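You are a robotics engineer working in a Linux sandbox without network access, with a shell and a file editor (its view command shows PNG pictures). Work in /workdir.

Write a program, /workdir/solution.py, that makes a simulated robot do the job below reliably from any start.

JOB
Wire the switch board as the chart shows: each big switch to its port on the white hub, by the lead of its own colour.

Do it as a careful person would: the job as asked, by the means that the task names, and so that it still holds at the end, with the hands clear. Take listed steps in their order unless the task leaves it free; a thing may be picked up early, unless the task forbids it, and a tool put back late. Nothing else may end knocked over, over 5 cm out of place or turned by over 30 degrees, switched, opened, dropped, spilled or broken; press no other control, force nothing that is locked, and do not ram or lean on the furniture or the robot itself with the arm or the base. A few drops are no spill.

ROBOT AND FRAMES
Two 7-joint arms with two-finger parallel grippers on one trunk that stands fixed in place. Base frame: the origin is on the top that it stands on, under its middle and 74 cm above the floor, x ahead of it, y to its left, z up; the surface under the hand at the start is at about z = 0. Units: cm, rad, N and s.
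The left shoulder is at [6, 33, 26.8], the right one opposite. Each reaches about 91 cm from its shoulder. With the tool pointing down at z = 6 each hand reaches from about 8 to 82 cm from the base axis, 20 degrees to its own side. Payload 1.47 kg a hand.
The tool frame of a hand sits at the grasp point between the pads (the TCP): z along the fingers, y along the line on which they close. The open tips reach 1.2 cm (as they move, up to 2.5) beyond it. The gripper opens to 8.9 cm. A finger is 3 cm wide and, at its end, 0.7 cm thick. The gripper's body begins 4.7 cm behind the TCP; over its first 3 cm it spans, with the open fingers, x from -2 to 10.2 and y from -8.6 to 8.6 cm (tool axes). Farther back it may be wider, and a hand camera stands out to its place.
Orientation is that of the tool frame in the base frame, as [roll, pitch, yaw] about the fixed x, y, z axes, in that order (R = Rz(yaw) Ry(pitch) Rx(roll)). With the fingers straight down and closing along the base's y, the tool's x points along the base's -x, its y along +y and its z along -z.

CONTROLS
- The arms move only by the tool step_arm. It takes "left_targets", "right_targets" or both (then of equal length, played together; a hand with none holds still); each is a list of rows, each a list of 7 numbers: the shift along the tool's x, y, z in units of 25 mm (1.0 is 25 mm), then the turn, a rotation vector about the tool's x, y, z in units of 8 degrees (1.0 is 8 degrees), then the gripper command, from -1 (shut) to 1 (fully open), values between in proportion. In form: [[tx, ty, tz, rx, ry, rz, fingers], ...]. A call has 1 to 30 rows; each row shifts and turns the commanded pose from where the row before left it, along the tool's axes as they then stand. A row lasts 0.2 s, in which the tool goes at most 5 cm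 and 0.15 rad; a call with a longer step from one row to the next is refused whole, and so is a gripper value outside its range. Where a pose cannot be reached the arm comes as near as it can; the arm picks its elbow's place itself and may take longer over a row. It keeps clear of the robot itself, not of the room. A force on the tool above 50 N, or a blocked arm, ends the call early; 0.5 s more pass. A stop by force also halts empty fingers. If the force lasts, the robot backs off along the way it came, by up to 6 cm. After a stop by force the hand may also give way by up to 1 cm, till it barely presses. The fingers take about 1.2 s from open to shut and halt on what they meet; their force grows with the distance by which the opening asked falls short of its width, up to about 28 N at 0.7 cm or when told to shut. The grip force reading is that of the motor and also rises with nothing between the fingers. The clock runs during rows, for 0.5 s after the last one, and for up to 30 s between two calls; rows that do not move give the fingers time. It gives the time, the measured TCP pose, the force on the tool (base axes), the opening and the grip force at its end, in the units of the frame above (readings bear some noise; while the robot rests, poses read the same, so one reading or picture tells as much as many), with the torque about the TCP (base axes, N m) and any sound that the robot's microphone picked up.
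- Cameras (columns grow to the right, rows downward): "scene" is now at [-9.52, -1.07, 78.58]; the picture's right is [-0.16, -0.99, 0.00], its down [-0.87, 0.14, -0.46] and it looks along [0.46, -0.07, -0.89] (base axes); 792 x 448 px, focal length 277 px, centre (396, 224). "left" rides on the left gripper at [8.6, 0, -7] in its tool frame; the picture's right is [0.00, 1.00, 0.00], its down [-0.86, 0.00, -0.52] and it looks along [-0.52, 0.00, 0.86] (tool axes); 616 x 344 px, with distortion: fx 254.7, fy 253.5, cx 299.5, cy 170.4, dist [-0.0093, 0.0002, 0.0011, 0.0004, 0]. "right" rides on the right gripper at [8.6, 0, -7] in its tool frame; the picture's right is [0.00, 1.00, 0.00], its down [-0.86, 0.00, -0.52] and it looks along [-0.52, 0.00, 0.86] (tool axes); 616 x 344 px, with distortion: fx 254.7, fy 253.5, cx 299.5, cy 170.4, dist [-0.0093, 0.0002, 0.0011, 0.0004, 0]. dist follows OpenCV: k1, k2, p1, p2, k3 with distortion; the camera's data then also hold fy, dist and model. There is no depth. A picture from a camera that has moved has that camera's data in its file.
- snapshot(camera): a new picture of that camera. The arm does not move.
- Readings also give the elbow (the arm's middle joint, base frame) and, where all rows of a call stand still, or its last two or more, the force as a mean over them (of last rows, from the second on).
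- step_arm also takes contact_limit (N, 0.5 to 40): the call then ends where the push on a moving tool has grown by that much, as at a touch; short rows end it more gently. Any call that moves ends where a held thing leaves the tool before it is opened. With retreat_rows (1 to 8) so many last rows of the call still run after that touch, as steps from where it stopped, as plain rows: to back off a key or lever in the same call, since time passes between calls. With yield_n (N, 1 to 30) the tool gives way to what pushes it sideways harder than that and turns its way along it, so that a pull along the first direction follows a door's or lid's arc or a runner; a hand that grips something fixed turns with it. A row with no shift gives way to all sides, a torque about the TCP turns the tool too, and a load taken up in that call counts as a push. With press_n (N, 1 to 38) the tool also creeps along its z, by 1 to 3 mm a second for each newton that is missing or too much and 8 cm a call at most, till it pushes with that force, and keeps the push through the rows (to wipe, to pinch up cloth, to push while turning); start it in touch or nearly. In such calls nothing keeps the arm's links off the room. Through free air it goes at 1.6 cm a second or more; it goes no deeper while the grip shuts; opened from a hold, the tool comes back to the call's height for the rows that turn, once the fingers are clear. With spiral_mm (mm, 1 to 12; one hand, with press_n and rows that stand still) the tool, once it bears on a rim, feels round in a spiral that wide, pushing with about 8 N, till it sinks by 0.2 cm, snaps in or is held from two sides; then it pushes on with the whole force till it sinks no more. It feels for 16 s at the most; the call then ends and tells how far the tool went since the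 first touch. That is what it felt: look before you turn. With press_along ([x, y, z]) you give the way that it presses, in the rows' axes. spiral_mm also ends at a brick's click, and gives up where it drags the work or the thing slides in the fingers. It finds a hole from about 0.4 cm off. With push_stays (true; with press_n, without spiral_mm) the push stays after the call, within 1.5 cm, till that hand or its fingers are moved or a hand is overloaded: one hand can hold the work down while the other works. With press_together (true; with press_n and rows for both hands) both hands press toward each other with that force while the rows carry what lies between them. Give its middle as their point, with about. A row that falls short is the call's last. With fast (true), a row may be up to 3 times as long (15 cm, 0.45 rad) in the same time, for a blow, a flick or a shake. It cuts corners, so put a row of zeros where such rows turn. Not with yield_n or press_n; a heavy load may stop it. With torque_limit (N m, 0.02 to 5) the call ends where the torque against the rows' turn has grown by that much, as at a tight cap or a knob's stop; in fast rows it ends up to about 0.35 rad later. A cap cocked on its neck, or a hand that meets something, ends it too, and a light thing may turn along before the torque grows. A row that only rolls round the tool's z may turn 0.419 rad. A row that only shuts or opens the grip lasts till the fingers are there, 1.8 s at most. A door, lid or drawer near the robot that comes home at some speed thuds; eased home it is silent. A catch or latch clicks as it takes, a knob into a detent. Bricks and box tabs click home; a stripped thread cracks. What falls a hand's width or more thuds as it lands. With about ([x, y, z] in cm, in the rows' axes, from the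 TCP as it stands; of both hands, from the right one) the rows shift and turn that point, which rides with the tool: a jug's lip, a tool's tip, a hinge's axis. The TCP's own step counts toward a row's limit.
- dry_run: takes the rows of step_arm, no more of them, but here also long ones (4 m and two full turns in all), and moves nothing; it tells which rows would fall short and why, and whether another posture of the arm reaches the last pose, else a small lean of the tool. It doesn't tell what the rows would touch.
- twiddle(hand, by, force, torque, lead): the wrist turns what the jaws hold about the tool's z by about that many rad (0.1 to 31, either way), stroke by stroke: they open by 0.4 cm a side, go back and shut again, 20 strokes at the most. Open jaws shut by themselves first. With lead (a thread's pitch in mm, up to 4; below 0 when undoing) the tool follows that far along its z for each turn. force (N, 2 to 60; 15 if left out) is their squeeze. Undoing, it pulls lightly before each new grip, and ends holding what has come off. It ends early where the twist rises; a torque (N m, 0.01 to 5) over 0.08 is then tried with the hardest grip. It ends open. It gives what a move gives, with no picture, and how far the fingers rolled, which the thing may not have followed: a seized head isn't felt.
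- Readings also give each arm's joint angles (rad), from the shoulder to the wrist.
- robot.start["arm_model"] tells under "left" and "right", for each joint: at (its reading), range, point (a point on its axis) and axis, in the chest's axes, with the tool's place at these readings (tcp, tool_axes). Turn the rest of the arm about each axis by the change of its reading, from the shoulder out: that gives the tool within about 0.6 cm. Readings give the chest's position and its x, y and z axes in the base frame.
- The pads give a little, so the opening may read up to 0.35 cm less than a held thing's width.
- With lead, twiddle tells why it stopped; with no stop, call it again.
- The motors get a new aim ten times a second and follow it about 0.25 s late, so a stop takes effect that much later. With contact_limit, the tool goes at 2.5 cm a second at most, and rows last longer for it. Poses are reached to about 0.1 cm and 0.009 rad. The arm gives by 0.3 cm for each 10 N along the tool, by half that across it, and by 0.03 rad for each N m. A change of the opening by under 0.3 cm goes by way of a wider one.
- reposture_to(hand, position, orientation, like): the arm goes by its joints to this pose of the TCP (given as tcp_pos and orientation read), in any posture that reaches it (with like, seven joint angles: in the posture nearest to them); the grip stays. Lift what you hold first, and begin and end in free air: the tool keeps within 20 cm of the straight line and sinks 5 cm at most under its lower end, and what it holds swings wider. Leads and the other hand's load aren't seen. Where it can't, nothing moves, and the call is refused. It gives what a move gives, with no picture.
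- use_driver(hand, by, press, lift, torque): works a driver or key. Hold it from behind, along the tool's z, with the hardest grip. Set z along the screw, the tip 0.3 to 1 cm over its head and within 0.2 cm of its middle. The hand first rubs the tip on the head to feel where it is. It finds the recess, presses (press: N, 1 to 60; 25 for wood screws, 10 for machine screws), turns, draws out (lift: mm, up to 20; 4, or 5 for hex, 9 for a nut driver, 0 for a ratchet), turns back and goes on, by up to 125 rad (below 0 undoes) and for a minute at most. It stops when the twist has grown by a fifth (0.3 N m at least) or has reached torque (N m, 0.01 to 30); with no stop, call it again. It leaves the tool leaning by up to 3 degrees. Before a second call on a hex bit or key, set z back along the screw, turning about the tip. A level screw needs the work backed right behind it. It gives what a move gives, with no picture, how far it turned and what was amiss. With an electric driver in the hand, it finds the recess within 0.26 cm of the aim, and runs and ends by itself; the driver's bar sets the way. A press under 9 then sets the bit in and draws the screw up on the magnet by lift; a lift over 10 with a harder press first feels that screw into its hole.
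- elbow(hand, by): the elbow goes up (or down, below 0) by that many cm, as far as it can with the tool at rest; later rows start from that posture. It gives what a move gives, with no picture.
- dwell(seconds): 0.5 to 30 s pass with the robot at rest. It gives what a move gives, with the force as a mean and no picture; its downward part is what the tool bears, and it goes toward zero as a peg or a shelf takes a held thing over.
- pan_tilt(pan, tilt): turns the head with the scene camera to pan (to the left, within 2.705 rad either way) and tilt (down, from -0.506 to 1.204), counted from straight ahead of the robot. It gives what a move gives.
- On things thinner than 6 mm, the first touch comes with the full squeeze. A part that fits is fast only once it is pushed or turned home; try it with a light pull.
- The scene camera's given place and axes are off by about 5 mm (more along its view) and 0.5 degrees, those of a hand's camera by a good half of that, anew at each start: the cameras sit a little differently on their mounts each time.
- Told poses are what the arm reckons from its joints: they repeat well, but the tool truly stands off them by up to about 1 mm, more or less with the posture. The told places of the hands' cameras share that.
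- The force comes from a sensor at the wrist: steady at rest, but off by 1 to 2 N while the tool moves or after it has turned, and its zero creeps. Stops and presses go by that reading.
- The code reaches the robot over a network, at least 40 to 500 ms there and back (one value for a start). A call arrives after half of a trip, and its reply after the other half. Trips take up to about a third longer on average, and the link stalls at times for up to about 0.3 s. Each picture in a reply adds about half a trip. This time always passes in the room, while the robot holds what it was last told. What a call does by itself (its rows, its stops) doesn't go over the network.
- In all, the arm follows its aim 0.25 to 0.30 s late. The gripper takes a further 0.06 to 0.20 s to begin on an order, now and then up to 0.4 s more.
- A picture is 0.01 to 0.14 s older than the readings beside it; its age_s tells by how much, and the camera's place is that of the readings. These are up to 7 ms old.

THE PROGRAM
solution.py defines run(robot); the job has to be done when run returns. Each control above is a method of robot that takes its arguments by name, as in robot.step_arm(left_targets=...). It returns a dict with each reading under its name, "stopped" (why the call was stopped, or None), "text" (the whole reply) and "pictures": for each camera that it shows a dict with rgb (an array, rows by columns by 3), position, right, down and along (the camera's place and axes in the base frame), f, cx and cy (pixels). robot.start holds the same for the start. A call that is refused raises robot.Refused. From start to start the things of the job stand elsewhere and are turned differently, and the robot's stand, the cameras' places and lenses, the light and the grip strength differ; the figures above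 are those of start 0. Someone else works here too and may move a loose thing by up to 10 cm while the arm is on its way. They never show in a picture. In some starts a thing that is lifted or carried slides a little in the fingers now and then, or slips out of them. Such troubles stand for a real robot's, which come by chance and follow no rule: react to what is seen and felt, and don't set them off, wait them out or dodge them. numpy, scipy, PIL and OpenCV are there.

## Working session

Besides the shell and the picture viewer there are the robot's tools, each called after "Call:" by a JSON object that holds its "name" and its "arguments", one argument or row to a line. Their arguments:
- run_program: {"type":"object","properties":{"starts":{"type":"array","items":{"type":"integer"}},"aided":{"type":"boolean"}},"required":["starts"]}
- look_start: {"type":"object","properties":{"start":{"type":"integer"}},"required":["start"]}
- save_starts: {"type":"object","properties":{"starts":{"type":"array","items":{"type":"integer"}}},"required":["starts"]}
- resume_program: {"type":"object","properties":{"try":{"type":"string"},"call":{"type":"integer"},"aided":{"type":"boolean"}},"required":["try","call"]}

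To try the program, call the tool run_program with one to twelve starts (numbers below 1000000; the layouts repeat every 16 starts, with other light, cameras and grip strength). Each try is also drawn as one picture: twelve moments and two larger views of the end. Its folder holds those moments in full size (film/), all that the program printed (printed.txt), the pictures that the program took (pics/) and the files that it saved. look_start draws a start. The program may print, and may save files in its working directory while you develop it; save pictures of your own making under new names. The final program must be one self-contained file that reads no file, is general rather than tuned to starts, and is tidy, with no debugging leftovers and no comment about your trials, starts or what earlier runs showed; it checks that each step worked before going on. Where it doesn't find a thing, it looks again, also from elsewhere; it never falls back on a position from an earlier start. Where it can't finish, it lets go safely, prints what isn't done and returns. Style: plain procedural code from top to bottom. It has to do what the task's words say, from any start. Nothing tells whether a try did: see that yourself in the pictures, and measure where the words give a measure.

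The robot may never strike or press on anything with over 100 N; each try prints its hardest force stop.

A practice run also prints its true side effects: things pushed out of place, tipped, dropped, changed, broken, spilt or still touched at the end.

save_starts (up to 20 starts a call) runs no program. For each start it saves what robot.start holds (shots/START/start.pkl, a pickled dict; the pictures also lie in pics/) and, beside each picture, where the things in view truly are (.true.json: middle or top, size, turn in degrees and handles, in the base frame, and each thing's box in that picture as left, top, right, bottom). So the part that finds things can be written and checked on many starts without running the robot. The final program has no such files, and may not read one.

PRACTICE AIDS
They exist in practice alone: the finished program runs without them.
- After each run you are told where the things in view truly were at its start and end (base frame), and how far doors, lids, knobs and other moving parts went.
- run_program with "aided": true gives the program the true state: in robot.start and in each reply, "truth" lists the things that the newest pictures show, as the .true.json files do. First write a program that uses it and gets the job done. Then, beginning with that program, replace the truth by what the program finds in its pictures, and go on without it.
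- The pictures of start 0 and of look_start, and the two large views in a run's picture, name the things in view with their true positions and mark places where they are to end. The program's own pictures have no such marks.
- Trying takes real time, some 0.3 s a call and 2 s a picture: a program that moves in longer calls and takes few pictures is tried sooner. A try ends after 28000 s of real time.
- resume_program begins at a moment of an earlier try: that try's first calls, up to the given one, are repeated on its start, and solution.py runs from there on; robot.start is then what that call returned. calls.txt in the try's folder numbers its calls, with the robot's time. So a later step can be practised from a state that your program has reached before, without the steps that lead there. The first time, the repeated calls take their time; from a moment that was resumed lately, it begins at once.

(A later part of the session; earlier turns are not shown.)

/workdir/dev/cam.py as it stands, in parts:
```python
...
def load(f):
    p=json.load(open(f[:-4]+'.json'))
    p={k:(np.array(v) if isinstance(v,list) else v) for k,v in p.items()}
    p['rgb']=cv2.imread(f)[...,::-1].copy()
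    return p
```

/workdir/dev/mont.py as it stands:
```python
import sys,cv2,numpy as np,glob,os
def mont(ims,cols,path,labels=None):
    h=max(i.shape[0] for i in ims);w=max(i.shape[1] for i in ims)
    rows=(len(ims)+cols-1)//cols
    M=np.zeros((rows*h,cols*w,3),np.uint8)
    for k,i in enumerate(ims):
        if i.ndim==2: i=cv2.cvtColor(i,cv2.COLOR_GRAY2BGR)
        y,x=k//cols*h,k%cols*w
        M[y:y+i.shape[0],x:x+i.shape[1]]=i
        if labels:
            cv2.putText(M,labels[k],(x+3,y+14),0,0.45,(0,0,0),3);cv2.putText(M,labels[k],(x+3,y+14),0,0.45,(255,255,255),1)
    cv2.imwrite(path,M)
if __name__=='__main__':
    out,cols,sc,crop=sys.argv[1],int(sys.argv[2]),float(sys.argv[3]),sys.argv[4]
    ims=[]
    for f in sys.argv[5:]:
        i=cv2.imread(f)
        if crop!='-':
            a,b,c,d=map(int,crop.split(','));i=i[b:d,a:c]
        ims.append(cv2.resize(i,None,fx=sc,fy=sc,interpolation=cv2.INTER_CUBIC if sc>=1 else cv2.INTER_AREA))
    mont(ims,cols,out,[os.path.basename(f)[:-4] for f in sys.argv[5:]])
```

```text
 r [24.  0. 24.] err [-0.06 -0.02 -0.03] [-0.002  0.    -0.001] F [0.1, 0.8, 0.1] [-0.1, 0.03, -0.01] gap 8.88 0.1 t 4.0 elb [4.99, -37.29, 56.21] []
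snap 0 right []
 r [31.1 -5.4 24. ] err [-0.01  0.07  0.04] [-0.002 -0.001 -0.001] F [0.8, 1.2, 0.5] [-0.19, 0.17, -0.17] gap 8.88 0.0 t 6.4 elb [-2.01, -41.51, 54.19] []
snap 1 right []
 r [38.1 -3.4 11. ] err [0.   0.01 0.01] [ 0.001 -0.001  0.001] F [0.6, 0.4, 0.6] [-0.09, 0.15, -0.02] gap 8.88 0.0 t 8.2 elb [8.8, -30.1, 56.3] []
snap 2 right []
 r [27.1 -3.4 12. ] err [-0.06 -0.01  0.  ] [ 0.006 -0.002 -0.002] F [0.6, 0.2, 0.1] [-0.03, 0.1, 0.01] gap 8.88 0.1 t 10.0 elb [5.9, -33.3, 56.6] []
snap 3 right []
 r [30.694 16.37   9.   ] err [-0.024  0.07  -0.08 ] [ 0.    -0.002 -0.   ] F [-0.1, 0.3, -0.1] [-0.04, -0.01, 0.0] gap 2.67 0.0 t 12.4 elb [14.01, -17.81, 51.11] []
snap 4 right []
 r [28.724 21.019  7.   ] err [-0.034  0.041  0.03 ] [ 0.    -0.002 -0.002] F [0.1, 0.5, -0.3] [-0.08, 0.03, -0.02] gap 2.67 0.0 t 13.8 elb [14.51, -14.6, 48.58] []
snap 5 right []
 r [31.554  7.897  9.   ] err [-0.064 -0.027  0.02 ] [0.004 0.    0.   ] F [0.0, 0.4, 0.2] [-0.07, 0.0, -0.03] gap 2.67 0.0 t 15.6 elb [12.8, -23.19, 54.1] []
snap 6 right []
 r [28.956 12.226  7.   ] err [ 0.014  0.074 -0.06 ] [-0.    -0.    -0.002] F [0.0, 0.2, 0.1] [-0.05, -0.01, -0.02] gap 2.67 0.1 t 17.0 elb [13.3, -19.89, 52.49] []
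snap 7 right []
 r [35.009 -2.863  9.   ] err [-0.059 -0.037  0.02 ] [0.001 0.003 0.   ] F [0.1, 0.4, 0.5] [-0.06, 0.03, 0.01] gap 2.67 0.1 t 19.0 elb [10.69, -27.99, 55.8] []
snap 8 right []
 r [33.705  2.015  7.   ] err [-0.045  0.045 -0.07 ] [-0.002  0.003 -0.001] F [0.4, 0.4, 0.1] [-0.07, 0.08, 0.0] gap 2.67 0.0 t 20.4 elb [12.61, -24.8, 54.59] []
snap 9 right []
 r [ 32.149 -11.188   9.   ] err [-0.129 -0.022 -0.03 ] [ 0.007 -0.003  0.002] F [0.2, 0.4, 0.2] [-0.08, 0.04, 0.0] gap 2.67 0.0 t 22.3 elb [6.02, -33.5, 56.6] []
snap 10 right []
 r [31.102 -6.249  7.   ] err [0.018 0.049 0.02 ] [-0.002 -0.     0.002] F [0.3, 0.5, -0.1] [-0.07, 0.03, 0.0] gap 2.67 0.1 t 23.7 elb [8.81, -29.99, 56.3] []
snap 11 right []
 r [ 25.506 -21.43    9.   ] err [-0.086  0.03  -0.09 ] [-0.001 -0.004  0.001] F [0.4, 0.5, 0.2] [-0.04, 0.04, 0.03] gap 2.67 0.0 t 25.9 elb [-5.2, -42.29, 52.8] []
snap 12 right []
 r [ 26.124 -16.419   7.   ] err [-0.074  0.079 -0.04 ] [-0.003 -0.003  0.001] F [0.2, 0.5, 0.2] [-0.06, 0.02, 0.03] gap 2.67 0.1 t 27.4 elb [1.09, -38.21, 55.69] []
snap 13 right []

start 6: the program ran to its end; ended at 25 s after 27 calls; force stops 0; side effects: none; picture: runs/005_start6/film.png
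truly, at the start (base frame, cm): yellow lead middle [26.1, 26.6, 0.3]; yellow plug middle [35.3, 33.8, 0.6], turned 117.0 degrees; yellow plug middle [36.6, 32.9, 0.6], turned 129.0 degrees; red lead middle [20.4, 15.2, 0.5]; red plug middle [30.5, 21.0, 0.6], turned -64.0 degrees; red plug middle [32.3, 15.2, 0.6], turned -88.0 degrees; orange lead middle [27.0, 10.6, 0.3]; orange plug middle [39.3, 13.0, 0.6], turned 84.0 degrees; orange plug middle [38.3, 7.1, 0.6], turned 95.0 degrees; green lead middle [25.5, 2.0, 0.3]; green plug middle [37.5, 0.1, 0.6], turned 63.0 degrees; green plug middle [35.8, -4.9, 0.6], turned 67.0 degrees; blue lead middle [24.0, -16.1, 0.3]; blue plug middle [34.8, -10.3, 0.6], turned 105.0 degrees; blue plug middle [36.2, -15.6, 0.6], turned 105.0 degrees; switch board middle [49.9, 12.4, 3.1], turned -91.0 degrees
truly, at the end (base frame, cm): yellow lead middle [26.1, 26.6, 0.3]; yellow plug middle [35.3, 33.8, 0.6], turned 117.0 degrees; yellow plug middle [36.6, 32.9, 0.6], turned 129.0 degrees; red lead middle [20.4, 15.2, 0.5]; red plug middle [30.5, 21.0, 0.6], turned -64.0 degrees; red plug middle [32.3, 15.2, 0.6], turned -88.0 degrees; orange lead middle [27.0, 10.6, 0.3]; orange plug middle [39.3, 13.0, 0.6], turned 84.0 degrees; orange plug middle [38.3, 7.1, 0.6], turned 95.0 degrees; green lead middle [25.5, 2.0, 0.3]; green plug middle [37.5, 0.1, 0.6], turned 63.0 degrees; green plug middle [35.8, -4.9, 0.6], turned 67.0 degrees; blue lead middle [24.0, -16.1, 0.3]; blue plug middle [34.8, -10.3, 0.6], turned 105.0 degrees; blue plug middle [36.2, -15.6, 0.6], turned 105.0 degrees; dust washer middle [33.0, -26.5, 2.3], turned 90.0 degrees
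': [1.2, 1.2, 5.0], 'yaw': 105.0, 'tilt': 90, 'foot_top_z': [0.0, 1.2]}, {'name': 'switch board', 'centre': [49.9, 12.4, 3.1], 'size': [56.0, 8.0, 6.2], 'yaw': -91.0, 'tilt': 0, 'foot_top_z': [0.0, 6.2]}], 'pictures': {}}
 l [44.96 47.75 52.  ] err [-0.05 -0.04 -0.1 ] [ 0.001 -0.005  0.   ] F [0.7, 0.2, -0.5] [-0.04, 0.09, -0.01] gap 1.37 0.1 t 2.3 elb [11.0, 34.9, 56.1] []
 r [24.  0. 24.] err [-0.05 -0.04 -0.06] [ 0.001 -0.002 -0.   ] F [0.0, -0.1, 0.1] [0.01, 0.0, 0.0] gap 8.88 0.0 t 4.5 elb [1.01, -35.1, 56.1] []
snap 0 right []
 r [35.9  7.4 24. ] err [ 0.02  0.05 -0.09] [ 0.    -0.001 -0.003] F [0.0, -0.5, 0.0] [0.08, -0.03, 0.03] gap 8.88 0.2 t 7.0 elb [6.09, -29.0, 56.29] []
snap 1 right []
 r [42.9  9.4 11. ] err [ 0.02  0.09 -0.09] [ 0.    -0.001 -0.001] F [-0.3, -0.1, 0.1] [0.04, -0.04, -0.01] gap 8.88 0.0 t 8.8 elb [19.41, -24.71, 52.11] []
snap 2 right []
 r [31.9  9.4 12. ] err [-0.03  0.06 -0.05] [ 0.004 -0.009 -0.004] F [-0.2, -0.1, -0.2] [0.01, -0.03, 0.0] gap 8.88 0.0 t 10.7 elb [19.1, -27.19, 52.9] []
snap 3 right []
 r [32.692 16.506  9.   ] err [ 0.058  0.034 -0.11 ] [-0.004  0.    -0.002] F [-1.0, -0.1, 0.3] [0.03, -0.13, 0.0] gap 2.74 0.1 t 12.6 elb [24.7, -22.4, 47.4] []
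snap 4 right []
 r [29.871 20.693  7.   ] err [ 0.089  0.037 -0.07 ] [-0.001  0.002 -0.005] F [0.0, -0.1, -0.3] [0.01, -0.01, 0.0] gap 2.74 0.1 t 14.0 elb [24.81, -18.89, 45.12] []
snap 5 right []
 r [38.777  8.027  9.   ] err [ 0.013  0.023 -0.05 ] [ 0.003 -0.004 -0.002] F [-0.6, -0.2, 0.6] [0.02, -0.09, -0.01] gap 2.74 0.0 t 15.9 elb [22.8, -26.9, 50.61] []
snap 6 right []
 r [38.604 13.073  7.   ] err [ 0.056 -0.043 -0.08 ] [-0.001 -0.002 -0.002] F [-0.5, -0.3, -0.4] [0.04, -0.07, 0.0] gap 2.74 0.0 t 17.4 elb [25.0, -23.4, 47.58] []
snap 7 right []
 r [35.23  -4.355  9.   ] err [-0.02  -0.005 -0.04 ] [-0.004 -0.    -0.   ] F [-0.3, 0.0, 0.0] [0.01, -0.04, 0.0] gap 2.74 0.1 t 19.6 elb [11.42, -29.7, 55.91] []
snap 8 right []
 r [36.876  0.418  7.   ] err [-0.006  0.042 -0.04 ] [-0.005  0.    -0.   ] F [-0.4, -0.1, -0.3] [0.02, -0.05, 0.01] gap 2.74 0.1 t 21.2 elb [18.7, -29.37, 53.5] []
snap 9 right []
 r [ 36.094 -15.13    9.   ] err [ 0.006  0.01  -0.1  ] [ 0.003 -0.003 -0.005] F [-0.2, -0.5, -0.2] [0.07, -0.04, 0.01] gap 2.74 0.0 t 23.6 elb [4.19, -28.49, 56.2] []
snap 10 right []
 r [ 34.124 -10.481   7.   ] err [-0.044  0.021 -0.02 ] [ 0.    -0.002  0.002] F [-0.3, 0.0, -0.4] [0.01, -0.05, 0.0] gap 2.74 0.1 t 25.0 elb [7.1, -28.81, 56.29] []
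snap 11 right []

start 7: the program ran to its end; ended at 32 s after 27 calls; force stops 0; side effects: none; picture: runs/005_start7/film.png
truly, at the start (base frame, cm): yellow lead middle [27.6, 29.8, 0.3]; yellow plug middle [39.5, 32.6, 0.6], turned 90.0 degrees; yellow plug middle [39.5, 27.1, 0.6], turned 90.0 degrees; red lead middle [23.0, 17.3, 0.3]; red plug middle [35.2, 16.6, 0.6], turned 74.0 degrees; red plug middle [33.7, 11.4, 0.6], turned 74.0 degrees; orange lead middle [29.0, 7.4, 0.3]; orange plug middle [41.3, 8.0, 0.6], turned 80.0 degrees; orange plug middle [40.3, 2.6, 0.6], turned 80.0 degrees; green lead middle [25.0, -4.8, 0.3]; green plug middle [36.8, -1.3, 0.6], turned 94.0 degrees; green plug middle [37.2, -6.8, 0.6], turned 94.0 degrees; blue lead middle [24.1, -15.2, 0.3]; blue plug middle [36.3, -14.4, 0.6], turned 81.0 degrees; blue plug middle [35.5, -19.8, 0.6], turned 81.0 degrees; switch board middle [50.1, 8.5, 3.1], turned -90.0 degrees
truly, at the end (base frame, cm): yellow lead middle [27.6, 29.8, 0.3]; yellow plug middle [39.5, 32.6, 0.6], turned 90.0 degrees; yellow plug middle [39.5, 27.1, 0.6], turned 90.0 degrees; red lead middle [23.0, 17.3, 0.3]; red plug middle [35.2, 16.6, 0.6], turned 74.0 degrees; red plug middle [33.7, 11.4, 0.6], turned 74.0 degrees; orange lead middle [29.0, 7.4, 0.3]; orange plug middle [41.3, 8.0, 0.6], turned 80.0 degrees; orange plug middle [40.3, 2.6, 0.6], turned 80.0 degrees; green lead middle [25.0, -4.8, 0.3]; green plug middle [36.8, -1.3, 0.6], turned 94.0 degrees; green plug middle [37.2, -6.8, 0.6], turned 94.0 degrees; blue lead middle [24.1, -15.2, 0.3]; blue plug middle [36.3, -14.4, 0.6], turned 81.0 degrees; blue plug middle [35.5, -19.8, 0.6], turned 81.0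 degrees; dust washer middle [33.0, -31.5, 2.3], turned 90.0 degrees
tre': [35.5, -19.8, 0.6], 'size': [1.2, 1.2, 5.0], 'yaw': 81.0, 'tilt': 90, 'foot_top_z': [0.0, 1.2]}, {'name': 'switch board', 'centre': [50.1, 8.5, 3.1], 'size': [56.0, 8.0, 6.2], 'yaw': -90.0, 'tilt': 0, 'foot_top_z': [0.0, 6.2]}], 'pictures': {}}
 l [38.97 24.99 52.  ] err [-0.04 -0.01  0.06] [0. 0. 0.] F [0.1, 0.1, 0.0] [-0.02, 0.02, -0.01] gap 1.35 0.0 t 2.5 elb [4.29, 35.61, 56.41] []
 r [24.  0. 24.] err [-0.08  0.02  0.07] [-0.002 -0.     0.001] F [-0.1, 0.1, 0.0] [-0.01, -0.02, 0.0] gap 8.89 0.1 t 5.0 elb [1.2, -35.19, 56.09] []
snap 0 right []
 r [36.1  3.5 24. ] err [-0.05  0.01 -0.01] [-0.001  0.003  0.002] F [0.2, 0.3, 0.0] [-0.02, 0.0, -0.05] gap 8.89 0.0 t 7.9 elb [1.69, -30.91, 56.2] []
snap 1 right []
 r [43.1  5.5 11. ] err [0.   0.04 0.02] [ 0.001 -0.002  0.004] F [0.0, 0.2, 0.0] [-0.01, 0.0, -0.01] gap 8.89 0.0 t 10.1 elb [17.39, -26.49, 53.5] []
snap 2 right []
 r [32.1  5.5 12. ] err [0.   0.   0.06] [-0.002 -0.003  0.004] F [-0.3, 0.2, 0.0] [-0.02, -0.03, 0.0] gap 8.89 0.1 t 12.3 elb [15.1, -28.2, 54.7] []
snap 3 right []
 r [33.822 11.794  9.   ] err [-0.002 -0.004  0.   ] [-0.002 -0.005  0.002] F [0.1, -0.2, 0.0] [0.03, 0.02, 0.01] gap 2.68 0.0 t 14.6 elb [21.1, -24.21, 50.9] []
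snap 4 right []
 r [34.527 16.793  7.   ] err [-0.017 -0.023  0.01 ] [-0.004 -0.003  0.002] F [0.1, 0.0, -0.2] [0.01, 0.03, 0.02] gap 2.68 0.0 t 16.4 elb [23.4, -20.5, 47.52] []
snap 5 right []
 r [40.432  3.076  9.   ] err [-0.062  0.094  0.03 ] [ 0.    -0.001 -0.002] F [0.2, -0.2, -0.2] [0.04, 0.03, 0.01] gap 2.68 0.1 t 19.3 elb [20.48, -28.49, 52.39] []
snap 6 right []
 r [40.611  8.122  7.   ] err [-0.021 -0.082  0.03 ] [ 0.    -0.001 -0.002] F [0.4, -0.3, -0.1] [0.05, 0.06, 0.01] gap 2.68 0.0 t 21.8 elb [23.61, -25.7, 49.71] []
snap 7 right []
 r [37.149 -6.288  9.   ] err [-0.029  0.078  0.07 ] [-0.004  0.002  0.002] F [0.1, 0.1, 0.0] [-0.01, 0.02, 0.0] gap 2.68 0.1 t 24.8 elb [11.8, -30.21, 55.91] []
snap 8 right []
 r [36.102 -1.349  7.   ] err [-0.012 -0.041  0.05 ] [-0.004  0.002  0.002] F [0.1, 0.0, 0.0] [-0.01, 0.02, 0.0] gap 2.68 0.0 t 27.3 elb [17.19, -30.19, 54.2] []
snap 9 right []
 r [ 35.518 -19.338   9.   ] err [-0.048 -0.022  0.08 ] [ 0.003 -0.006 -0.002] F [0.0, 0.2, -0.1] [-0.03, 0.01, 0.0] gap 2.68 0.0 t 29.8 elb [1.3, -27.41, 55.58] []
snap 10 right []
 r [ 35.609 -14.29    7.   ] err [-0.059  0.02   0.09 ] [ 0.    -0.002 -0.002] F [0.2, -0.1, -0.1] [0.03, 0.04, 0.01] gap 2.68 0.0 t 31.7 elb [5.79, -28.3, 56.19] []
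snap 11 right []

start 9: the program ran to its end; ended at 28 s after 31 calls; force stops 0; side effects: none; picture: runs/005_start9/film.png
truly, at the start (base frame, cm): yellow lead middle [21.0, 14.3, 0.3]; yellow plug middle [32.7, 18.1, 0.6], turned 95.0 degrees; yellow plug middle [33.1, 12.6, 0.6], turned 95.0 degrees; red lead middle [30.2, 18.2, 0.3]; red plug middle [42.5, 19.2, 0.6], turned 81.0 degrees; red plug middle [41.6, 13.7, 0.6], turned 81.0 degrees; orange lead middle [27.1, 1.7, 0.3]; orange plug middle [39.2, 4.0, 0.6], turned 88.0 degrees; orange plug middle [39.0, -1.5, 0.6], turned 88.0 degrees; green lead middle [25.9, -16.7, 0.3]; green plug middle [36.0, -9.6, 0.6], turned 112.0 degrees; green plug middle [38.0, -14.7, 0.6], turned 112.0 degrees; blue lead middle [30.5, -30.8, 0.7]; blue plug middle [40.3, -24.2, 0.6], turned 116.0 degrees; blue plug middle [42.7, -29.2, 0.6], turned 116.0 degrees; switch board middle [51.0, 1.0, 3.1], turned -90.0 degrees
truly, at the end (base frame, cm): yellow lead middle [21.0, 14.3, 0.3]; yellow plug middle [32.7, 18.1, 0.6], turned 95.0 degrees; yellow plug middle [33.1, 12.6, 0.6], turned 95.0 degrees; red lead middle [30.2, 18.2, 0.3]; red plug middle [42.5, 19.2, 0.6], turned 81.0 degrees; red plug middle [41.6, 13.7, 0.6], turned 81.0 degrees; orange lead middle [27.1, 1.7, 0.3]; orange plug middle [39.2, 4.0, 0.6], turned 88.0 degrees; orange plug middle [39.0, -1.5, 0.6], turned 88.0 degrees; green lead middle [25.9, -16.7, 0.3]; green plug middle [36.0, -9.6, 0.6], turned 112.0 degrees; green plug middle [38.0, -14.7, 0.6], turned 112.0 degrees; blue lead middle [30.5, -30.8, 0.7]; blue plug middle [40.3, -24.2, 0.6], turned 116.0 degrees; blue plug middle [42.7, -29.2, 0.6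], turned 116.0 degrees; ball top middle [39.6, -36.5, 2.7], turned 90.0 degrees
b [4.58, 33.51, 56.52] []
 r [24.  0. 24.] err [-0.06 -0.07 -0.09] [-0.004 -0.     0.002] F [0.1, 0.0, 0.2] [-0.01, 0.03, 0.01] gap 8.88 0.1 t 4.0 elb [4.5, -37.1, 56.31] []
snap 0 right []
 r [37. -4. 24.] err [-0.04 -0.01 -0.05] [-0.001  0.003 -0.003] F [0.6, 0.2, -0.1] [-0.05, 0.03, -0.03] gap 8.88 0.2 t 6.2 elb [0.01, -36.92, 55.7] []
snap 1 right []
 r [44. -2. 11.] err [ 0.05 -0.11  0.03] [-0.003 -0.001 -0.003] F [0.0, 0.3, 0.3] [-0.06, 0.02, -0.01] gap 8.88 0.0 t 7.8 elb [12.3, -27.7, 55.4] []
snap 2 right []
 r [33. -2. 12.] err [ 0.08 -0.13  0.03] [ 0.001 -0.005 -0.002] F [0.1, 0.1, 0.0] [-0.02, 0.01, -0.01] gap 8.88 0.0 t 10.2 elb [8.6, -29.71, 56.33] []
snap 3 right []
 r [33.136 13.119  9.   ] err [ 0.074 -0.059  0.03 ] [-0.    -0.     0.002] F [0.0, -0.1, -0.2] [0.01, -0.01, 0.0] gap 2.69 0.0 t 12.1 elb [16.0, -20.4, 51.88] []
snap 4 right []
 r [32.003 18.039  7.   ] err [ 0.047 -0.089 -0.02 ] [-0.    -0.     0.002] F [-0.1, -0.2, 0.1] [0.04, 0.0, -0.01] gap 2.69 0.0 t 13.5 elb [17.3, -17.1, 49.31] []
snap 5 right []
 r [41.718 14.262  9.   ] err [-0.058 -0.012  0.01 ] [ 0.001 -0.003  0.   ] F [-0.3, 0.1, -0.2] [-0.02, -0.04, -0.01] gap 2.69 0.0 t 15.7 elb [19.3, -18.11, 48.9] []
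snap 6 right []
 r [41.809 19.31   7.   ] err [ 0.101 -0.06   0.14 ] [ 0.    -0.002  0.   ] F [-0.2, 0.3, 0.2] [-0.05, -0.03, -0.01] gap 2.69 0.1 t 17.8 elb [20.69, -14.8, 45.21] []
snap 7 right []
 r [39.026 -0.997  9.   ] err [-0.006 -0.093  0.04 ] [-0.006 -0.003  0.002] F [-0.1, 0.2, 0.0] [-0.02, -0.01, -0.01] gap 2.69 0.1 t 20.0 elb [14.02, -26.59, 54.71] []
snap 8 right []
 r [38.5    4.024  7.   ] err [ 0.04  -0.064  0.01 ] [-0.004  0.    -0.002] F [-0.8, 0.8, 0.1] [-0.09, -0.11, -0.01] gap 2.69 0.0 t 21.3 elb [16.18, -23.5, 53.1] []
snap 9 right []
 r [ 37.873 -14.236   9.   ] err [-0.003 -0.114  0.05 ] [ 0.003  0.003 -0.001] F [-0.1, 0.3, 0.3] [-0.04, -0.03, 0.0] gap 2.69 0.1 t 23.2 elb [8.09, -31.49, 56.51] []
snap 10 right []
 r [35.351 -9.862  7.   ] err [-0.041 -0.098  0.05 ] [-0.002  0.003 -0.002] F [0.1, 0.0, 0.4] [-0.01, 0.02, 0.0] gap 2.69 0.1 t 24.5 elb [9.5, -30.09, 56.2] []
snap 11 right []
 r [ 42.492 -28.694   9.   ] err [-0.072 -0.156  0.02 ] [ 0.004 -0.005 -0.   ] F [0.2, -0.5, 0.4] [0.03, 0.04, 0.0] gap 2.69 0.1 t 26.6 elb [9.6, -43.51, 54.39] []
snap 12 right []
 r [ 39.671 -24.507   7.   ] err [-0.091 -0.093  0.09 ] [-0.002 -0.004 -0.001] F [0.1, 0.3, 0.4] [-0.05, 0.03, -0.01] gap 2.69 0.0 t 27.8 elb [10.79, -44.2, 53.9] []
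snap 13 right []

start 11: the program ran to its end; ended at 31 s after 31 calls; force stops 0; side effects: none; picture: runs/005_start11/film.png
truly, at the start (base frame, cm): yellow lead middle [17.6, 22.0, 0.3]; yellow plug middle [28.9, 26.9, 0.6], turned 100.0 degrees; yellow plug middle [29.9, 21.5, 0.6], turned 100.0 degrees; red lead middle [19.5, 13.7, 0.3]; red plug middle [31.7, 14.6, 0.6], turned 81.0 degrees; red plug middle [30.9, 9.1, 0.6], turned 81.0 degrees; orange lead middle [24.5, -4.1, 0.3]; orange plug middle [33.1, 4.7, 0.6], turned 123.0 degrees; orange plug middle [36.0, 0.0, 0.6], turned 123.0 degrees; green lead middle [21.4, -15.6, 0.4]; green plug middle [31.5, -8.5, 0.6], turned 112.0 degrees; green plug middle [33.4, -13.4, 0.6], turned 113.0 degrees; blue lead middle [22.0, -18.1, 0.3]; blue plug middle [34.4, -18.5, 0.6], turned 77.0 degrees; blue plug middle [32.8, -23.7, 0.6], turned 79.0 degrees; wiring chart middle [59.0, 4.0, 14.0], turned -92.0 degrees
truly, at the end (base frame, cm): yellow lead middle [17.6, 22.0, 0.3]; yellow plug middle [28.9, 26.9, 0.6], turned 100.0 degrees; yellow plug middle [29.9, 21.5, 0.6], turned 100.0 degrees; red lead middle [19.5, 13.7, 0.3]; red plug middle [31.7, 14.6, 0.6], turned 81.0 degrees; red plug middle [30.9, 9.1, 0.6], turned 81.0 degrees; orange lead middle [24.5, -4.1, 0.3]; orange plug middle [33.1, 4.7, 0.6], turned 123.0 degrees; orange plug middle [36.0, 0.0, 0.6], turned 123.0 degrees; green lead middle [21.4, -15.6, 0.4]; green plug middle [31.5, -8.5, 0.6], turned 112.0 degrees; green plug middle [33.4, -13.4, 0.6], turned 113.0 degrees; blue lead middle [22.0, -18.1, 0.3]; blue plug middle [34.4, -18.5, 0.6], turned 77.0 degrees; blue plug middle [32.8, -23.7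, 0.6], turned 79.0 degrees; ball top middle [34.6, -36.5, 2.7], turned 90.0 degrees
gap 1.34 0.0 t 2.5 elb [6.3, 33.6, 56.6] []
 r [24.  0. 24.] err [-0.08  0.03  0.  ] [-0.002 -0.     0.002] F [0.4, -0.1, -0.2] [0.02, 0.05, 0.0] gap 8.9 0.1 t 4.7 elb [5.3, -37.4, 56.2] []
snap 0 right []
 r [31.1 -5.2 24. ] err [-0.04  0.12 -0.01] [ 0.003 -0.002 -0.003] F [0.4, -0.6, 0.4] [0.05, 0.07, 0.07] gap 8.9 0.0 t 7.4 elb [-1.4, -41.49, 54.4] []
snap 1 right []
 r [38.1 -3.2 11. ] err [ 0.05  0.06 -0.01] [-0.001 -0.003 -0.008] F [0.4, -0.3, -0.1] [0.05, 0.05, 0.03] gap 8.9 0.1 t 9.3 elb [8.91, -29.9, 56.29] []
snap 2 right []
 r [27.1 -3.2 12. ] err [-0.09  0.05  0.03] [0.001 0.002 0.   ] F [0.1, -0.2, -0.5] [0.03, 0.02, 0.01] gap 8.9 0.1 t 11.5 elb [6.1, -33.1, 56.59] []
snap 3 right []
 r [30.768 16.576  9.   ] err [-0.008  0.084 -0.03 ] [-0.004  0.002  0.002] F [0.0, 0.1, -0.2] [0.0, 0.01, 0.01] gap 2.72 0.1 t 14.0 elb [13.9, -17.5, 50.89] []
snap 4 right []
 r [29.211 21.378  7.   ] err [ 0.009  0.082 -0.02 ] [-0.004  0.001 -0.002] F [0.1, -0.4, -0.4] [0.06, 0.02, 0.0] gap 2.72 0.1 t 15.5 elb [14.49, -14.1, 48.2] []
snap 5 right []
 r [30.918  9.662  9.   ] err [ 0.012 -0.002 -0.05 ] [ 0.001 -0.003 -0.002] F [0.0, 0.4, -0.2] [-0.03, -0.01, 0.0] gap 2.72 0.0 t 17.6 elb [12.4, -21.81, 53.61] []
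snap 6 right []
 r [31.009 14.71   7.   ] err [ 0.041  0.03  -0.06 ] [-0.002 -0.003 -0.002] F [0.4, -0.4, -0.2] [0.07, 0.06, 0.01] gap 2.72 0.1 t 19.2 elb [13.5, -17.61, 51.2] []
snap 7 right []
 r [35.823  0.507  9.   ] err [-0.013  0.023  0.02 ] [ 0.    -0.001  0.002] F [0.3, -0.8, -0.2] [0.13, 0.05, 0.0] gap 2.72 0.1 t 21.6 elb [12.3, -26.09, 55.12] []
snap 8 right []
 r [32.513  4.319  7.   ] err [-0.023 -0.029 -0.06 ] [-0.003 -0.002 -0.001] F [0.1, -0.3, -0.1] [0.07, 0.03, 0.0] gap 2.72 0.1 t 23.1 elb [12.89, -23.9, 54.32] []
snap 9 right []
 r [ 33.373 -13.136   9.   ] err [-0.083  0.036 -0.03 ] [-0.002  0.004  0.002] F [0.8, -0.6, 0.0] [0.09, 0.14, 0.01] gap 2.72 0.3 t 25.4 elb [6.2, -34.01, 56.6] []
snap 10 right []
 r [30.851 -8.762  7.   ] err [-0.021  0.082  0.03 ] [-0.002  0.001 -0.   ] F [0.4, -0.2, 0.2] [0.05, 0.06, 0.0] gap 2.72 0.1 t 26.9 elb [7.8, -31.6, 56.5] []
snap 11 right []
 r [ 33.275 -23.372   9.   ] err [-0.075  0.012 -0.04 ] [ 0.     0.002 -0.004] F [0.2, -0.3, -0.3] [0.05, 0.02, 0.01] gap 2.72 0.0 t 29.1 elb [1.31, -37.1, 55.9] []
snap 12 right []
 r [ 33.718 -18.343   7.   ] err [-0.058  0.063  0.   ] [-0.005  0.001  0.   ] F [0.6, 0.4, 0.3] [-0.03, 0.08, 0.01] gap 2.72 0.0 t 30.6 elb [5.61, -34.28, 56.48] []
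snap 13 right []

start 12: the program ran to its end; ended at 31 s after 31 calls; force stops 0; side effects: none; picture: runs/005_start12/film.png
truly, at the start (base frame, cm): yellow lead middle [25.7, 23.6, 0.3]; yellow plug middle [37.9, 23.6, 0.6], turned 77.0 degrees; yellow plug middle [36.7, 18.3, 0.6], turned 77.0 degrees; red lead middle [23.4, 9.8, 0.3]; red plug middle [35.1, 13.4, 0.6], turned 94.0 degrees; red plug middle [35.5, 8.0, 0.6], turned 94.0 degrees; orange lead middle [25.8, 2.4, 0.3]; orange plug middle [38.0, 3.5, 0.6], turned 82.0 degrees; orange plug middle [37.3, -2.0, 0.6], turned 82.0 degrees; green lead middle [24.7, -6.9, 0.3]; green plug middle [36.9, -8.6, 0.6], turned 69.0 degrees; green plug middle [35.0, -13.7, 0.6], turned 69.0 degrees; blue lead middle [28.5, -24.5, 0.3]; blue plug middle [39.5, -18.9, 0.6], turned 104.0 degrees; blue plug middle [40.8, -24.3, 0.6], turned 104.0 degrees; switch board middle [50.1, -0.4, 3.1], turned -91.0 degrees
truly, at the end (base frame, cm): yellow lead middle [25.7, 23.6, 0.3]; yellow plug middle [37.9, 23.6, 0.6], turned 77.0 degrees; yellow plug middle [36.7, 18.3, 0.6], turned 77.0 degrees; red lead middle [23.4, 9.8, 0.3]; red plug middle [35.1, 13.4, 0.6], turned 94.0 degrees; red plug middle [35.5, 8.0, 0.6], turned 94.0 degrees; orange lead middle [25.8, 2.4, 0.3]; orange plug middle [38.0, 3.5, 0.6], turned 82.0 degrees; orange plug middle [37.3, -2.0, 0.6], turned 82.0 degrees; green lead middle [24.7, -6.9, 0.3]; green plug middle [36.9, -8.6, 0.6], turned 69.0 degrees; green plug middle [35.0, -13.7, 0.6], turned 69.0 degrees; blue lead middle [28.5, -24.5, 0.3]; blue plug middle [39.5, -18.9, 0.6], turned 104.0 degrees; blue plug middle [40.8, -24.3, 0.6], turned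 104.0 degrees; ball top middle [39.6, -36.5, 2.7], turned 90.0 degrees
elb [7.29, 32.91, 56.48] []
 r [24.  0. 24.] err [ 0.02  0.01 -0.04] [-0.004  0.002  0.002] F [0.3, 0.1, 0.3] [-0.01, 0.03, 0.01] gap 8.87 0.1 t 4.4 elb [5.28, -37.4, 56.21] []
snap 0 right []
 r [36.1 -5.4 24. ] err [-0.01 -0.01 -0.08] [ 0.002  0.005 -0.001] F [0.1, -0.2, 0.4] [0.01, 0.05, 0.04] gap 8.87 0.1 t 6.9 elb [0.09, -39.21, 55.29] []
snap 1 right []
 r [43.1 -3.4 11. ] err [ 0.06 -0.01 -0.01] [-0.006  0.001 -0.005] F [0.2, -0.2, 0.3] [0.02, 0.04, 0.03] gap 8.87 0.1 t 8.8 elb [11.3, -28.19, 55.7] []
snap 2 right []
 r [32.1 -3.4 12. ] err [-0.02 -0.01  0.01] [ 0.002 -0.    -0.004] F [0.3, 0.1, 0.1] [-0.02, 0.03, 0.01] gap 8.87 0.0 t 10.8 elb [7.8, -30.91, 56.4] []
snap 3 right []
 r [36.775 18.728  9.   ] err [-0.005  0.012  0.01 ] [ 0.002 -0.    -0.002] F [-0.1, 0.2, -0.1] [-0.03, -0.01, 0.01] gap 2.67 0.1 t 14.0 elb [16.88, -15.51, 48.3] []
snap 4 right []
 r [37.218 23.757  7.   ] err [ 0.052 -0.007  0.02 ] [ 0.002 -0.    -0.004] F [-0.1, 0.2, 0.2] [-0.04, -0.03, 0.02] gap 2.67 0.0 t 16.3 elb [18.21, -12.0, 44.0] []
snap 5 right []
 r [35.449  8.412  9.   ] err [ 0.081 -0.052  0.02 ] [ 0.002 -0.002 -0.001] F [0.5, 0.2, 0.0] [-0.02, 0.07, 0.01] gap 2.67 0.1 t 18.2 elb [14.59, -22.01, 53.11] []
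snap 6 right []
 r [34.402 13.351  7.   ] err [-0.002  0.019  0.03 ] [-0.002 -0.    -0.002] F [0.1, 0.1, -0.2] [-0.02, 0.02, 0.0] gap 2.67 0.1 t 19.9 elb [16.01, -18.7, 50.9] []
snap 7 right []
 r [37.304 -1.451  9.   ] err [ 0.016 -0.049 -0.02 ] [ 0.002  0.002 -0.002] F [0.0, 0.0, -0.1] [-0.03, 0.01, 0.02] gap 2.67 0.0 t 21.8 elb [12.5, -26.7, 55.21] []
snap 8 right []
 r [37.307  3.597  7.   ] err [ 0.113  0.013 -0.04 ] [-0.001  0.002  0.   ] F [0.1, 0.3, 0.1] [-0.05, -0.01, 0.01] gap 2.67 0.1 t 23.3 elb [14.62, -23.0, 53.53] []
snap 9 right []
 r [ 35.108 -13.268   9.   ] err [-0.038 -0.032 -0.02 ] [0.004 0.001 0.002] F [-0.2, 0.5, -0.2] [-0.09, -0.04, 0.02] gap 2.67 0.1 t 25.4 elb [6.92, -32.9, 56.6] []
snap 10 right []
 r [36.246 -8.349  7.   ] err [ 0.064 -0.011 -0.03 ] [0.001 0.001 0.002] F [-0.3, 0.0, 0.3] [-0.02, -0.07, 0.02] gap 2.67 0.1 t 26.9 elb [10.71, -29.1, 55.89] []
snap 11 right []
 r [ 40.71  -23.751   9.   ] err [-0.03  -0.099 -0.02 ] [ 0.002 -0.002  0.   ] F [0.0, 0.3, 0.1] [-0.04, 0.01, 0.0] gap 2.67 0.1 t 29.1 elb [7.9, -34.11, 56.5] []
snap 12 right []
 r [ 38.821 -19.069   7.   ] err [ 0.009 -0.031  0.04 ] [-0.001 -0.001 -0.002] F [-0.1, 0.2, -0.1] [-0.02, -0.01, 0.0] gap 2.67 0.0 t 30.6 elb [9.11, -32.5, 56.4] []
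snap 13 right []

start 14: the program ran to its end; ended at 24 s after 31 calls; force stops 0; side effects: none; picture: runs/005_start14/film.png
truly, at the start (base frame, cm): yellow lead middle [24.8, 23.5, 0.3]; yellow plug middle [36.2, 28.0, 0.6], turned 99.0 degrees; yellow plug middle [37.1, 22.6, 0.6], turned 99.0 degrees; red lead middle [19.6, 7.9, 0.3]; red plug middle [30.5, 13.5, 0.6], turned 104.0 degrees; red plug middle [31.9, 8.2, 0.6], turned 104.0 degrees; orange lead middle [22.2, -3.3, 0.3]; orange plug middle [33.0, 2.6, 0.6], turned 106.0 degrees; orange plug middle [34.5, -2.7, 0.6], turned 106.0 degrees; green lead middle [25.1, -13.2, 0.3]; green plug middle [35.4, -8.0, 0.6], turned 95.0 degrees; green plug middle [37.9, -13.1, 0.6], turned 103.0 degrees; blue lead middle [16.0, -15.7, 0.3]; blue plug middle [27.8, -11.8, 0.6], turned 99.0 degrees; blue plug middle [28.1, -17.1, 0.6], turned 97.0 degrees; wiring chart middle [59.1, 1.1, 14.0], turned -90.0 degrees
truly, at the end (base frame, cm): yellow lead middle [24.8, 23.5, 0.3]; yellow plug middle [36.2, 28.0, 0.6], turned 99.0 degrees; yellow plug middle [37.1, 22.6, 0.6], turned 99.0 degrees; red lead middle [19.6, 7.9, 0.3]; red plug middle [30.5, 13.5, 0.6], turned 104.0 degrees; red plug middle [31.9, 8.2, 0.6], turned 104.0 degrees; orange lead middle [22.2, -3.3, 0.3]; orange plug middle [33.0, 2.6, 0.6], turned 106.0 degrees; orange plug middle [34.5, -2.7, 0.6], turned 106.0 degrees; green lead middle [25.1, -13.2, 0.3]; green plug middle [35.4, -8.0, 0.6], turned 95.0 degrees; green plug middle [37.9, -13.1, 0.6], turned 103.0 degrees; blue lead middle [16.0, -15.7, 0.3]; blue plug middle [27.8, -11.8, 0.6], turned 99.0 degrees; blue plug middle [28.1, -17.1,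 0.6], turned 97.0 degrees; switch board middle [46.0, 1.0, 3.1], turned -90.0 degrees
27 0.0 t 2.0 elb [5.8, 33.8, 56.59] []
 r [24.  0. 24.] err [-0.04  0.01 -0.01] [-0.002 -0.002  0.   ] F [-0.5, -0.6, 0.1] [0.1, -0.06, -0.01] gap 8.88 0.0 t 4.0 elb [7.0, -38.32, 56.11] []
snap 0 right []
 r [32. -4. 24.] err [ 0.04 -0.04 -0.07] [-0.001  0.    -0.003] F [0.6, 0.0, -0.2] [0.0, 0.05, 0.0] gap 8.88 0.1 t 6.3 elb [2.38, -41.11, 55.2] []
snap 1 right []
 r [39. -2. 11.] err [0.02 0.07 0.02] [-0.001  0.001 -0.004] F [0.4, 0.0, 0.2] [0.0, 0.05, 0.0] gap 8.88 0.1 t 7.8 elb [9.7, -28.91, 56.01] []
snap 2 right []
 r [28. -2. 12.] err [-0.08  0.08 -0.07] [ 0.002 -0.004 -0.003] F [-0.2, 0.0, -0.1] [0.02, -0.01, -0.01] gap 8.88 0.0 t 9.3 elb [7.5, -32.21, 56.51] []
snap 3 right []
 r [37.882 17.662  9.   ] err [ 0.078 -0.002 -0.05 ] [-0.002  0.005  0.001] F [-0.1, -0.2, -0.7] [0.02, 0.01, -0.01] gap 2.67 0.1 t 11.4 elb [15.2, -14.5, 48.31] []
snap 4 right []
 r [36.409 22.49   7.   ] err [0.041 0.07  0.   ] [-0.002  0.002  0.001] F [-0.1, -0.3, -0.2] [0.05, 0.0, -0.01] gap 2.67 0.1 t 12.6 elb [15.18, -11.39, 45.01] []
snap 5 right []
 r [31.71   8.649  9.   ] err [ 0.     0.011 -0.01 ] [-0.001 -0.002  0.002] F [-0.2, 0.1, 0.3] [-0.02, -0.01, -0.01] gap 2.67 0.1 t 14.3 elb [11.52, -21.61, 53.8] []
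snap 6 right []
 r [29.821 13.331  7.   ] err [ 0.039  0.029 -0.01 ] [-0.005 -0.001  0.002] F [0.1, 0.0, 0.2] [0.02, 0.02, 0.0] gap 2.67 0.1 t 15.4 elb [11.61, -17.99, 51.89] []
snap 7 right []
 r [34.378 -2.206  9.   ] err [-0.018 -0.054 -0.03 ] [ 0.003 -0.003 -0.002] F [0.2, -0.1, -0.2] [0.0, 0.04, -0.02] gap 2.67 0.0 t 17.1 elb [10.29, -27.71, 55.79] []
snap 8 right []
 r [32.327  2.407  7.   ] err [ 0.003  0.023 -0.01 ] [-0.    -0.004 -0.002] F [0.3, -0.1, -0.3] [0.02, 0.05, -0.01] gap 2.67 0.0 t 18.2 elb [11.2, -24.29, 54.79] []
snap 9 right []
 r [ 35.836 -12.981   9.   ] err [-0.046 -0.049 -0.08 ] [-0.    -0.003  0.   ] F [0.0, -0.1, -0.2] [0.02, 0.0, -0.02] gap 2.67 0.1 t 19.9 elb [8.03, -33.19, 56.5] []
snap 10 right []
 r [34.703 -8.061  7.   ] err [ 0.057  0.011 -0.02 ] [-0.001 -0.003  0.   ] F [0.3, -0.1, -0.4] [0.03, 0.04, 0.0] gap 2.67 0.0 t 21.1 elb [9.9, -29.61, 56.09] []
snap 11 right []
 r [ 28.582 -16.738   9.   ] err [-0.012  0.008 -0.1  ] [ 0.    -0.004 -0.003] F [0.5, 0.1, 0.2] [-0.01, 0.1, -0.01] gap 2.67 0.0 t 22.4 elb [2.9, -40.7, 55.4] []
snap 12 right []
 r [ 27.109 -11.91    7.   ] err [-0.009  0.04  -0.06 ] [-0.004 -0.001  0.002] F [-0.3, 0.0, -0.3] [0.0, -0.04, 0.0] gap 2.67 0.0 t 23.6 elb [5.9, -36.5, 56.4] []
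snap 13 right []
```

```bash
cd /workdir; ls runs; head -3 runs/*5_start0/printed.txt | cut -c1-900; grep -c stopped runs/*/printed.txt
```

```text
002_start0
003_start0
004_start0
005_start0
005_start1
005_start11
005_start12
005_start14
005_start2
005_start3
005_start4
005_start5
005_start6
005_start7
005_start9
{'stopped': None, 'text': 'every row is in reach', 'every row is in reach': '', 'truth': [{'name': 'yellow lead', 'centre': [24.0, 17.6, 0.3], 'corners': [[15.9, 16.3, 0.4], [17.5, 12.9, 0.6], [33.3, 19.0, 0.6], [32.1, 24.4, 0.6]], 'top_z': 0.6}, {'name': 'yellow plug', 'centre': [34.1, 25.5, 0.6], 'size': [1.2, 1.2, 5.0], 'yaw': 121.0, 'tilt': 90, 'foot_top_z': [0.0, 1.2]}, {'name': 'yellow plug', 'centre': [35.3, 20.1, 0.6], 'size': [1.2, 1.2, 5.0], 'yaw': 119.0, 'tilt': 90, 'foot_top_z': [0.0, 1.2]}, {'name': 'red lead', 'centre': [24.5, 10.5, 0.4], 'corners': [[16.7, 8.9, 0.2], [33.3, 7.8, 0.6], [34.9, 12.7, 0.6], [16.7, 12.6, 0.2]], 'top_z': 0.6}, {'name': 'red plug', 'centre': [37.2, 12.8, 0.6], 'size': [1.2, 1.2, 5.0], 'yaw': 93.0, 'tilt': 90, 'foot_top_z': [0.0, 1.2]}, {'name': 'red plug', 'centre': [35.6, 8.0, 0.6], 'size': [1.2, 1.2, 5.0], 'yaw': 95.0, 'tilt': 90, 'foot_top_z':
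{'stopped': None, 'text': 'right hand would fall short: row 1 (row 1: the arm would meet the other arm; short by 32.8 cm and 0.0 rad; no clear posture reaches the last pose from here)', 'right hand would fall short': 'row 1 (row 1: the arm would meet the other arm; short by 32.8 cm and 0.0 rad; no clear posture reaches the last pose from here)', 'truth': [{'name': 'yellow lead', 'centre': [24.0, 17.6, 0.3], 'corners': [[15.9, 16.3, 0.4], [17.5, 12.9, 0.6], [33.3, 19.0, 0.6], [32.1, 24.4, 0.6]], 'top_z': 0.6}, {'name': 'yellow plug', 'centre': [34.1, 25.5, 0.6], 'size': [1.2, 1.2, 5.0], 'yaw': 121.0, 'tilt': 90, 'foot_top_z': [0.0, 1.2]}, {'name': 'yellow plug', 'centre': [35.3, 20.1, 0.6], 'size': [1.2, 1.2, 5.0], 'yaw': 119.0, 'tilt': 90, 'foot_top_z': [0.0, 1.2]}, {'name': 'red lead', 'centre': [24.5, 10.5, 0.4], 'corners': [[16.7, 8.9, 0.2], [33.3, 7.8, 0.6], [34.9, 12.7, 0.6], [16.7,
 l [41.21 21.01 52.  ] err [-0.01 -0.06 -0.03] [-0.004  0.003 -0.002] F [-0.2, -0.2, -0.6] [0.02, -0.05, -0.01] gap 1.27 0.1 t 2.9 elb [6.99, 33.1, 56.6] []
runs/002_start0/printed.txt:19
runs/003_start0/printed.txt:0
runs/004_start0/printed.txt:0
runs/005_start0/printed.txt:2
runs/005_start1/printed.txt:2
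runs/005_start11/printed.txt:2
runs/005_start12/printed.txt:2
runs/005_start14/printed.txt:2
runs/005_start2/printed.txt:2
runs/005_start3/printed.txt:2
runs/005_start4/printed.txt:2
runs/005_start5/printed.txt:2
runs/005_start6/printed.txt:2
runs/005_start7/printed.txt:2
runs/005_start9/printed.txt:2
```

```bash
cd /workdir; cat > dev/m3.py <<'EOF'
from cam import *
from mont import mont
S=[0,1,2,3,4,5,6,7,9,11,12,14]
D={s:pickle.load(open(f'runs/005_start{s}/mypics.pkl','rb')) for s in S}
mont([D[s][k]['rgb'][...,::-1] for s,k in [(1,0),(1,1),(1,2),(6,0),(6,1),(6,2),(1,12),(6,4),(6,5)]],3,'v/a.png')
# chroma plots relative to table
ims=[]
for s in S:
    p=D[s][0];tab=np.median(p['rgb'][20:150,100:500].reshape(-1,3),0)
    H=np.zeros((300,300,3),np.uint8)
    for p in D[s][4:]:
        im=cv2.GaussianBlur(p['rgb'][:240].astype(np.float32),(0,0),0.7);q=im/tab;sm=q.sum(2);q/=sm[...,None]+1e-6
        u=(q[...,0]-q[...,1])/np.sqrt(2);v=(q[...,0]+q[...,1]-2*q[...,2])/np.sqrt(6)
        ok=im.max(2)>50
        H[np.clip(150-v[ok]*250,0,299).astype(int),np.clip(150+u[ok]*250,0,299).astype(int)]=im[ok][:,::-1]
    cv2.circle(H,(150,150),25,(255,255,255));ims.append(H);print(s,tab,tab/tab[1])
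mont(ims,6,'v/b.png',[str(s) for s in S])
EOF
python3 dev/m3.py
```

```text
0 [153. 135. 105.] [1.133 1.    0.778]
1 [133. 120.  95.] [1.108 1.    0.792]
2 [125. 111.  87.] [1.126 1.    0.784]
3 [152. 127.  92.] [1.197 1.    0.724]
4 [150. 130. 101.] [1.154 1.    0.777]
5 [138. 123. 101.] [1.122 1.    0.821]
6 [160. 137. 102.] [1.168 1.    0.745]
7 [175. 156. 118.] [1.122 1.    0.756]
9 [150. 135. 105.] [1.111 1.    0.778]
11 [161. 141. 113.] [1.142 1.    0.801]
12 [145. 130. 103.] [1.115 1.    0.792]
14 [156. 143. 113.] [1.091 1.    0.79 ]
```

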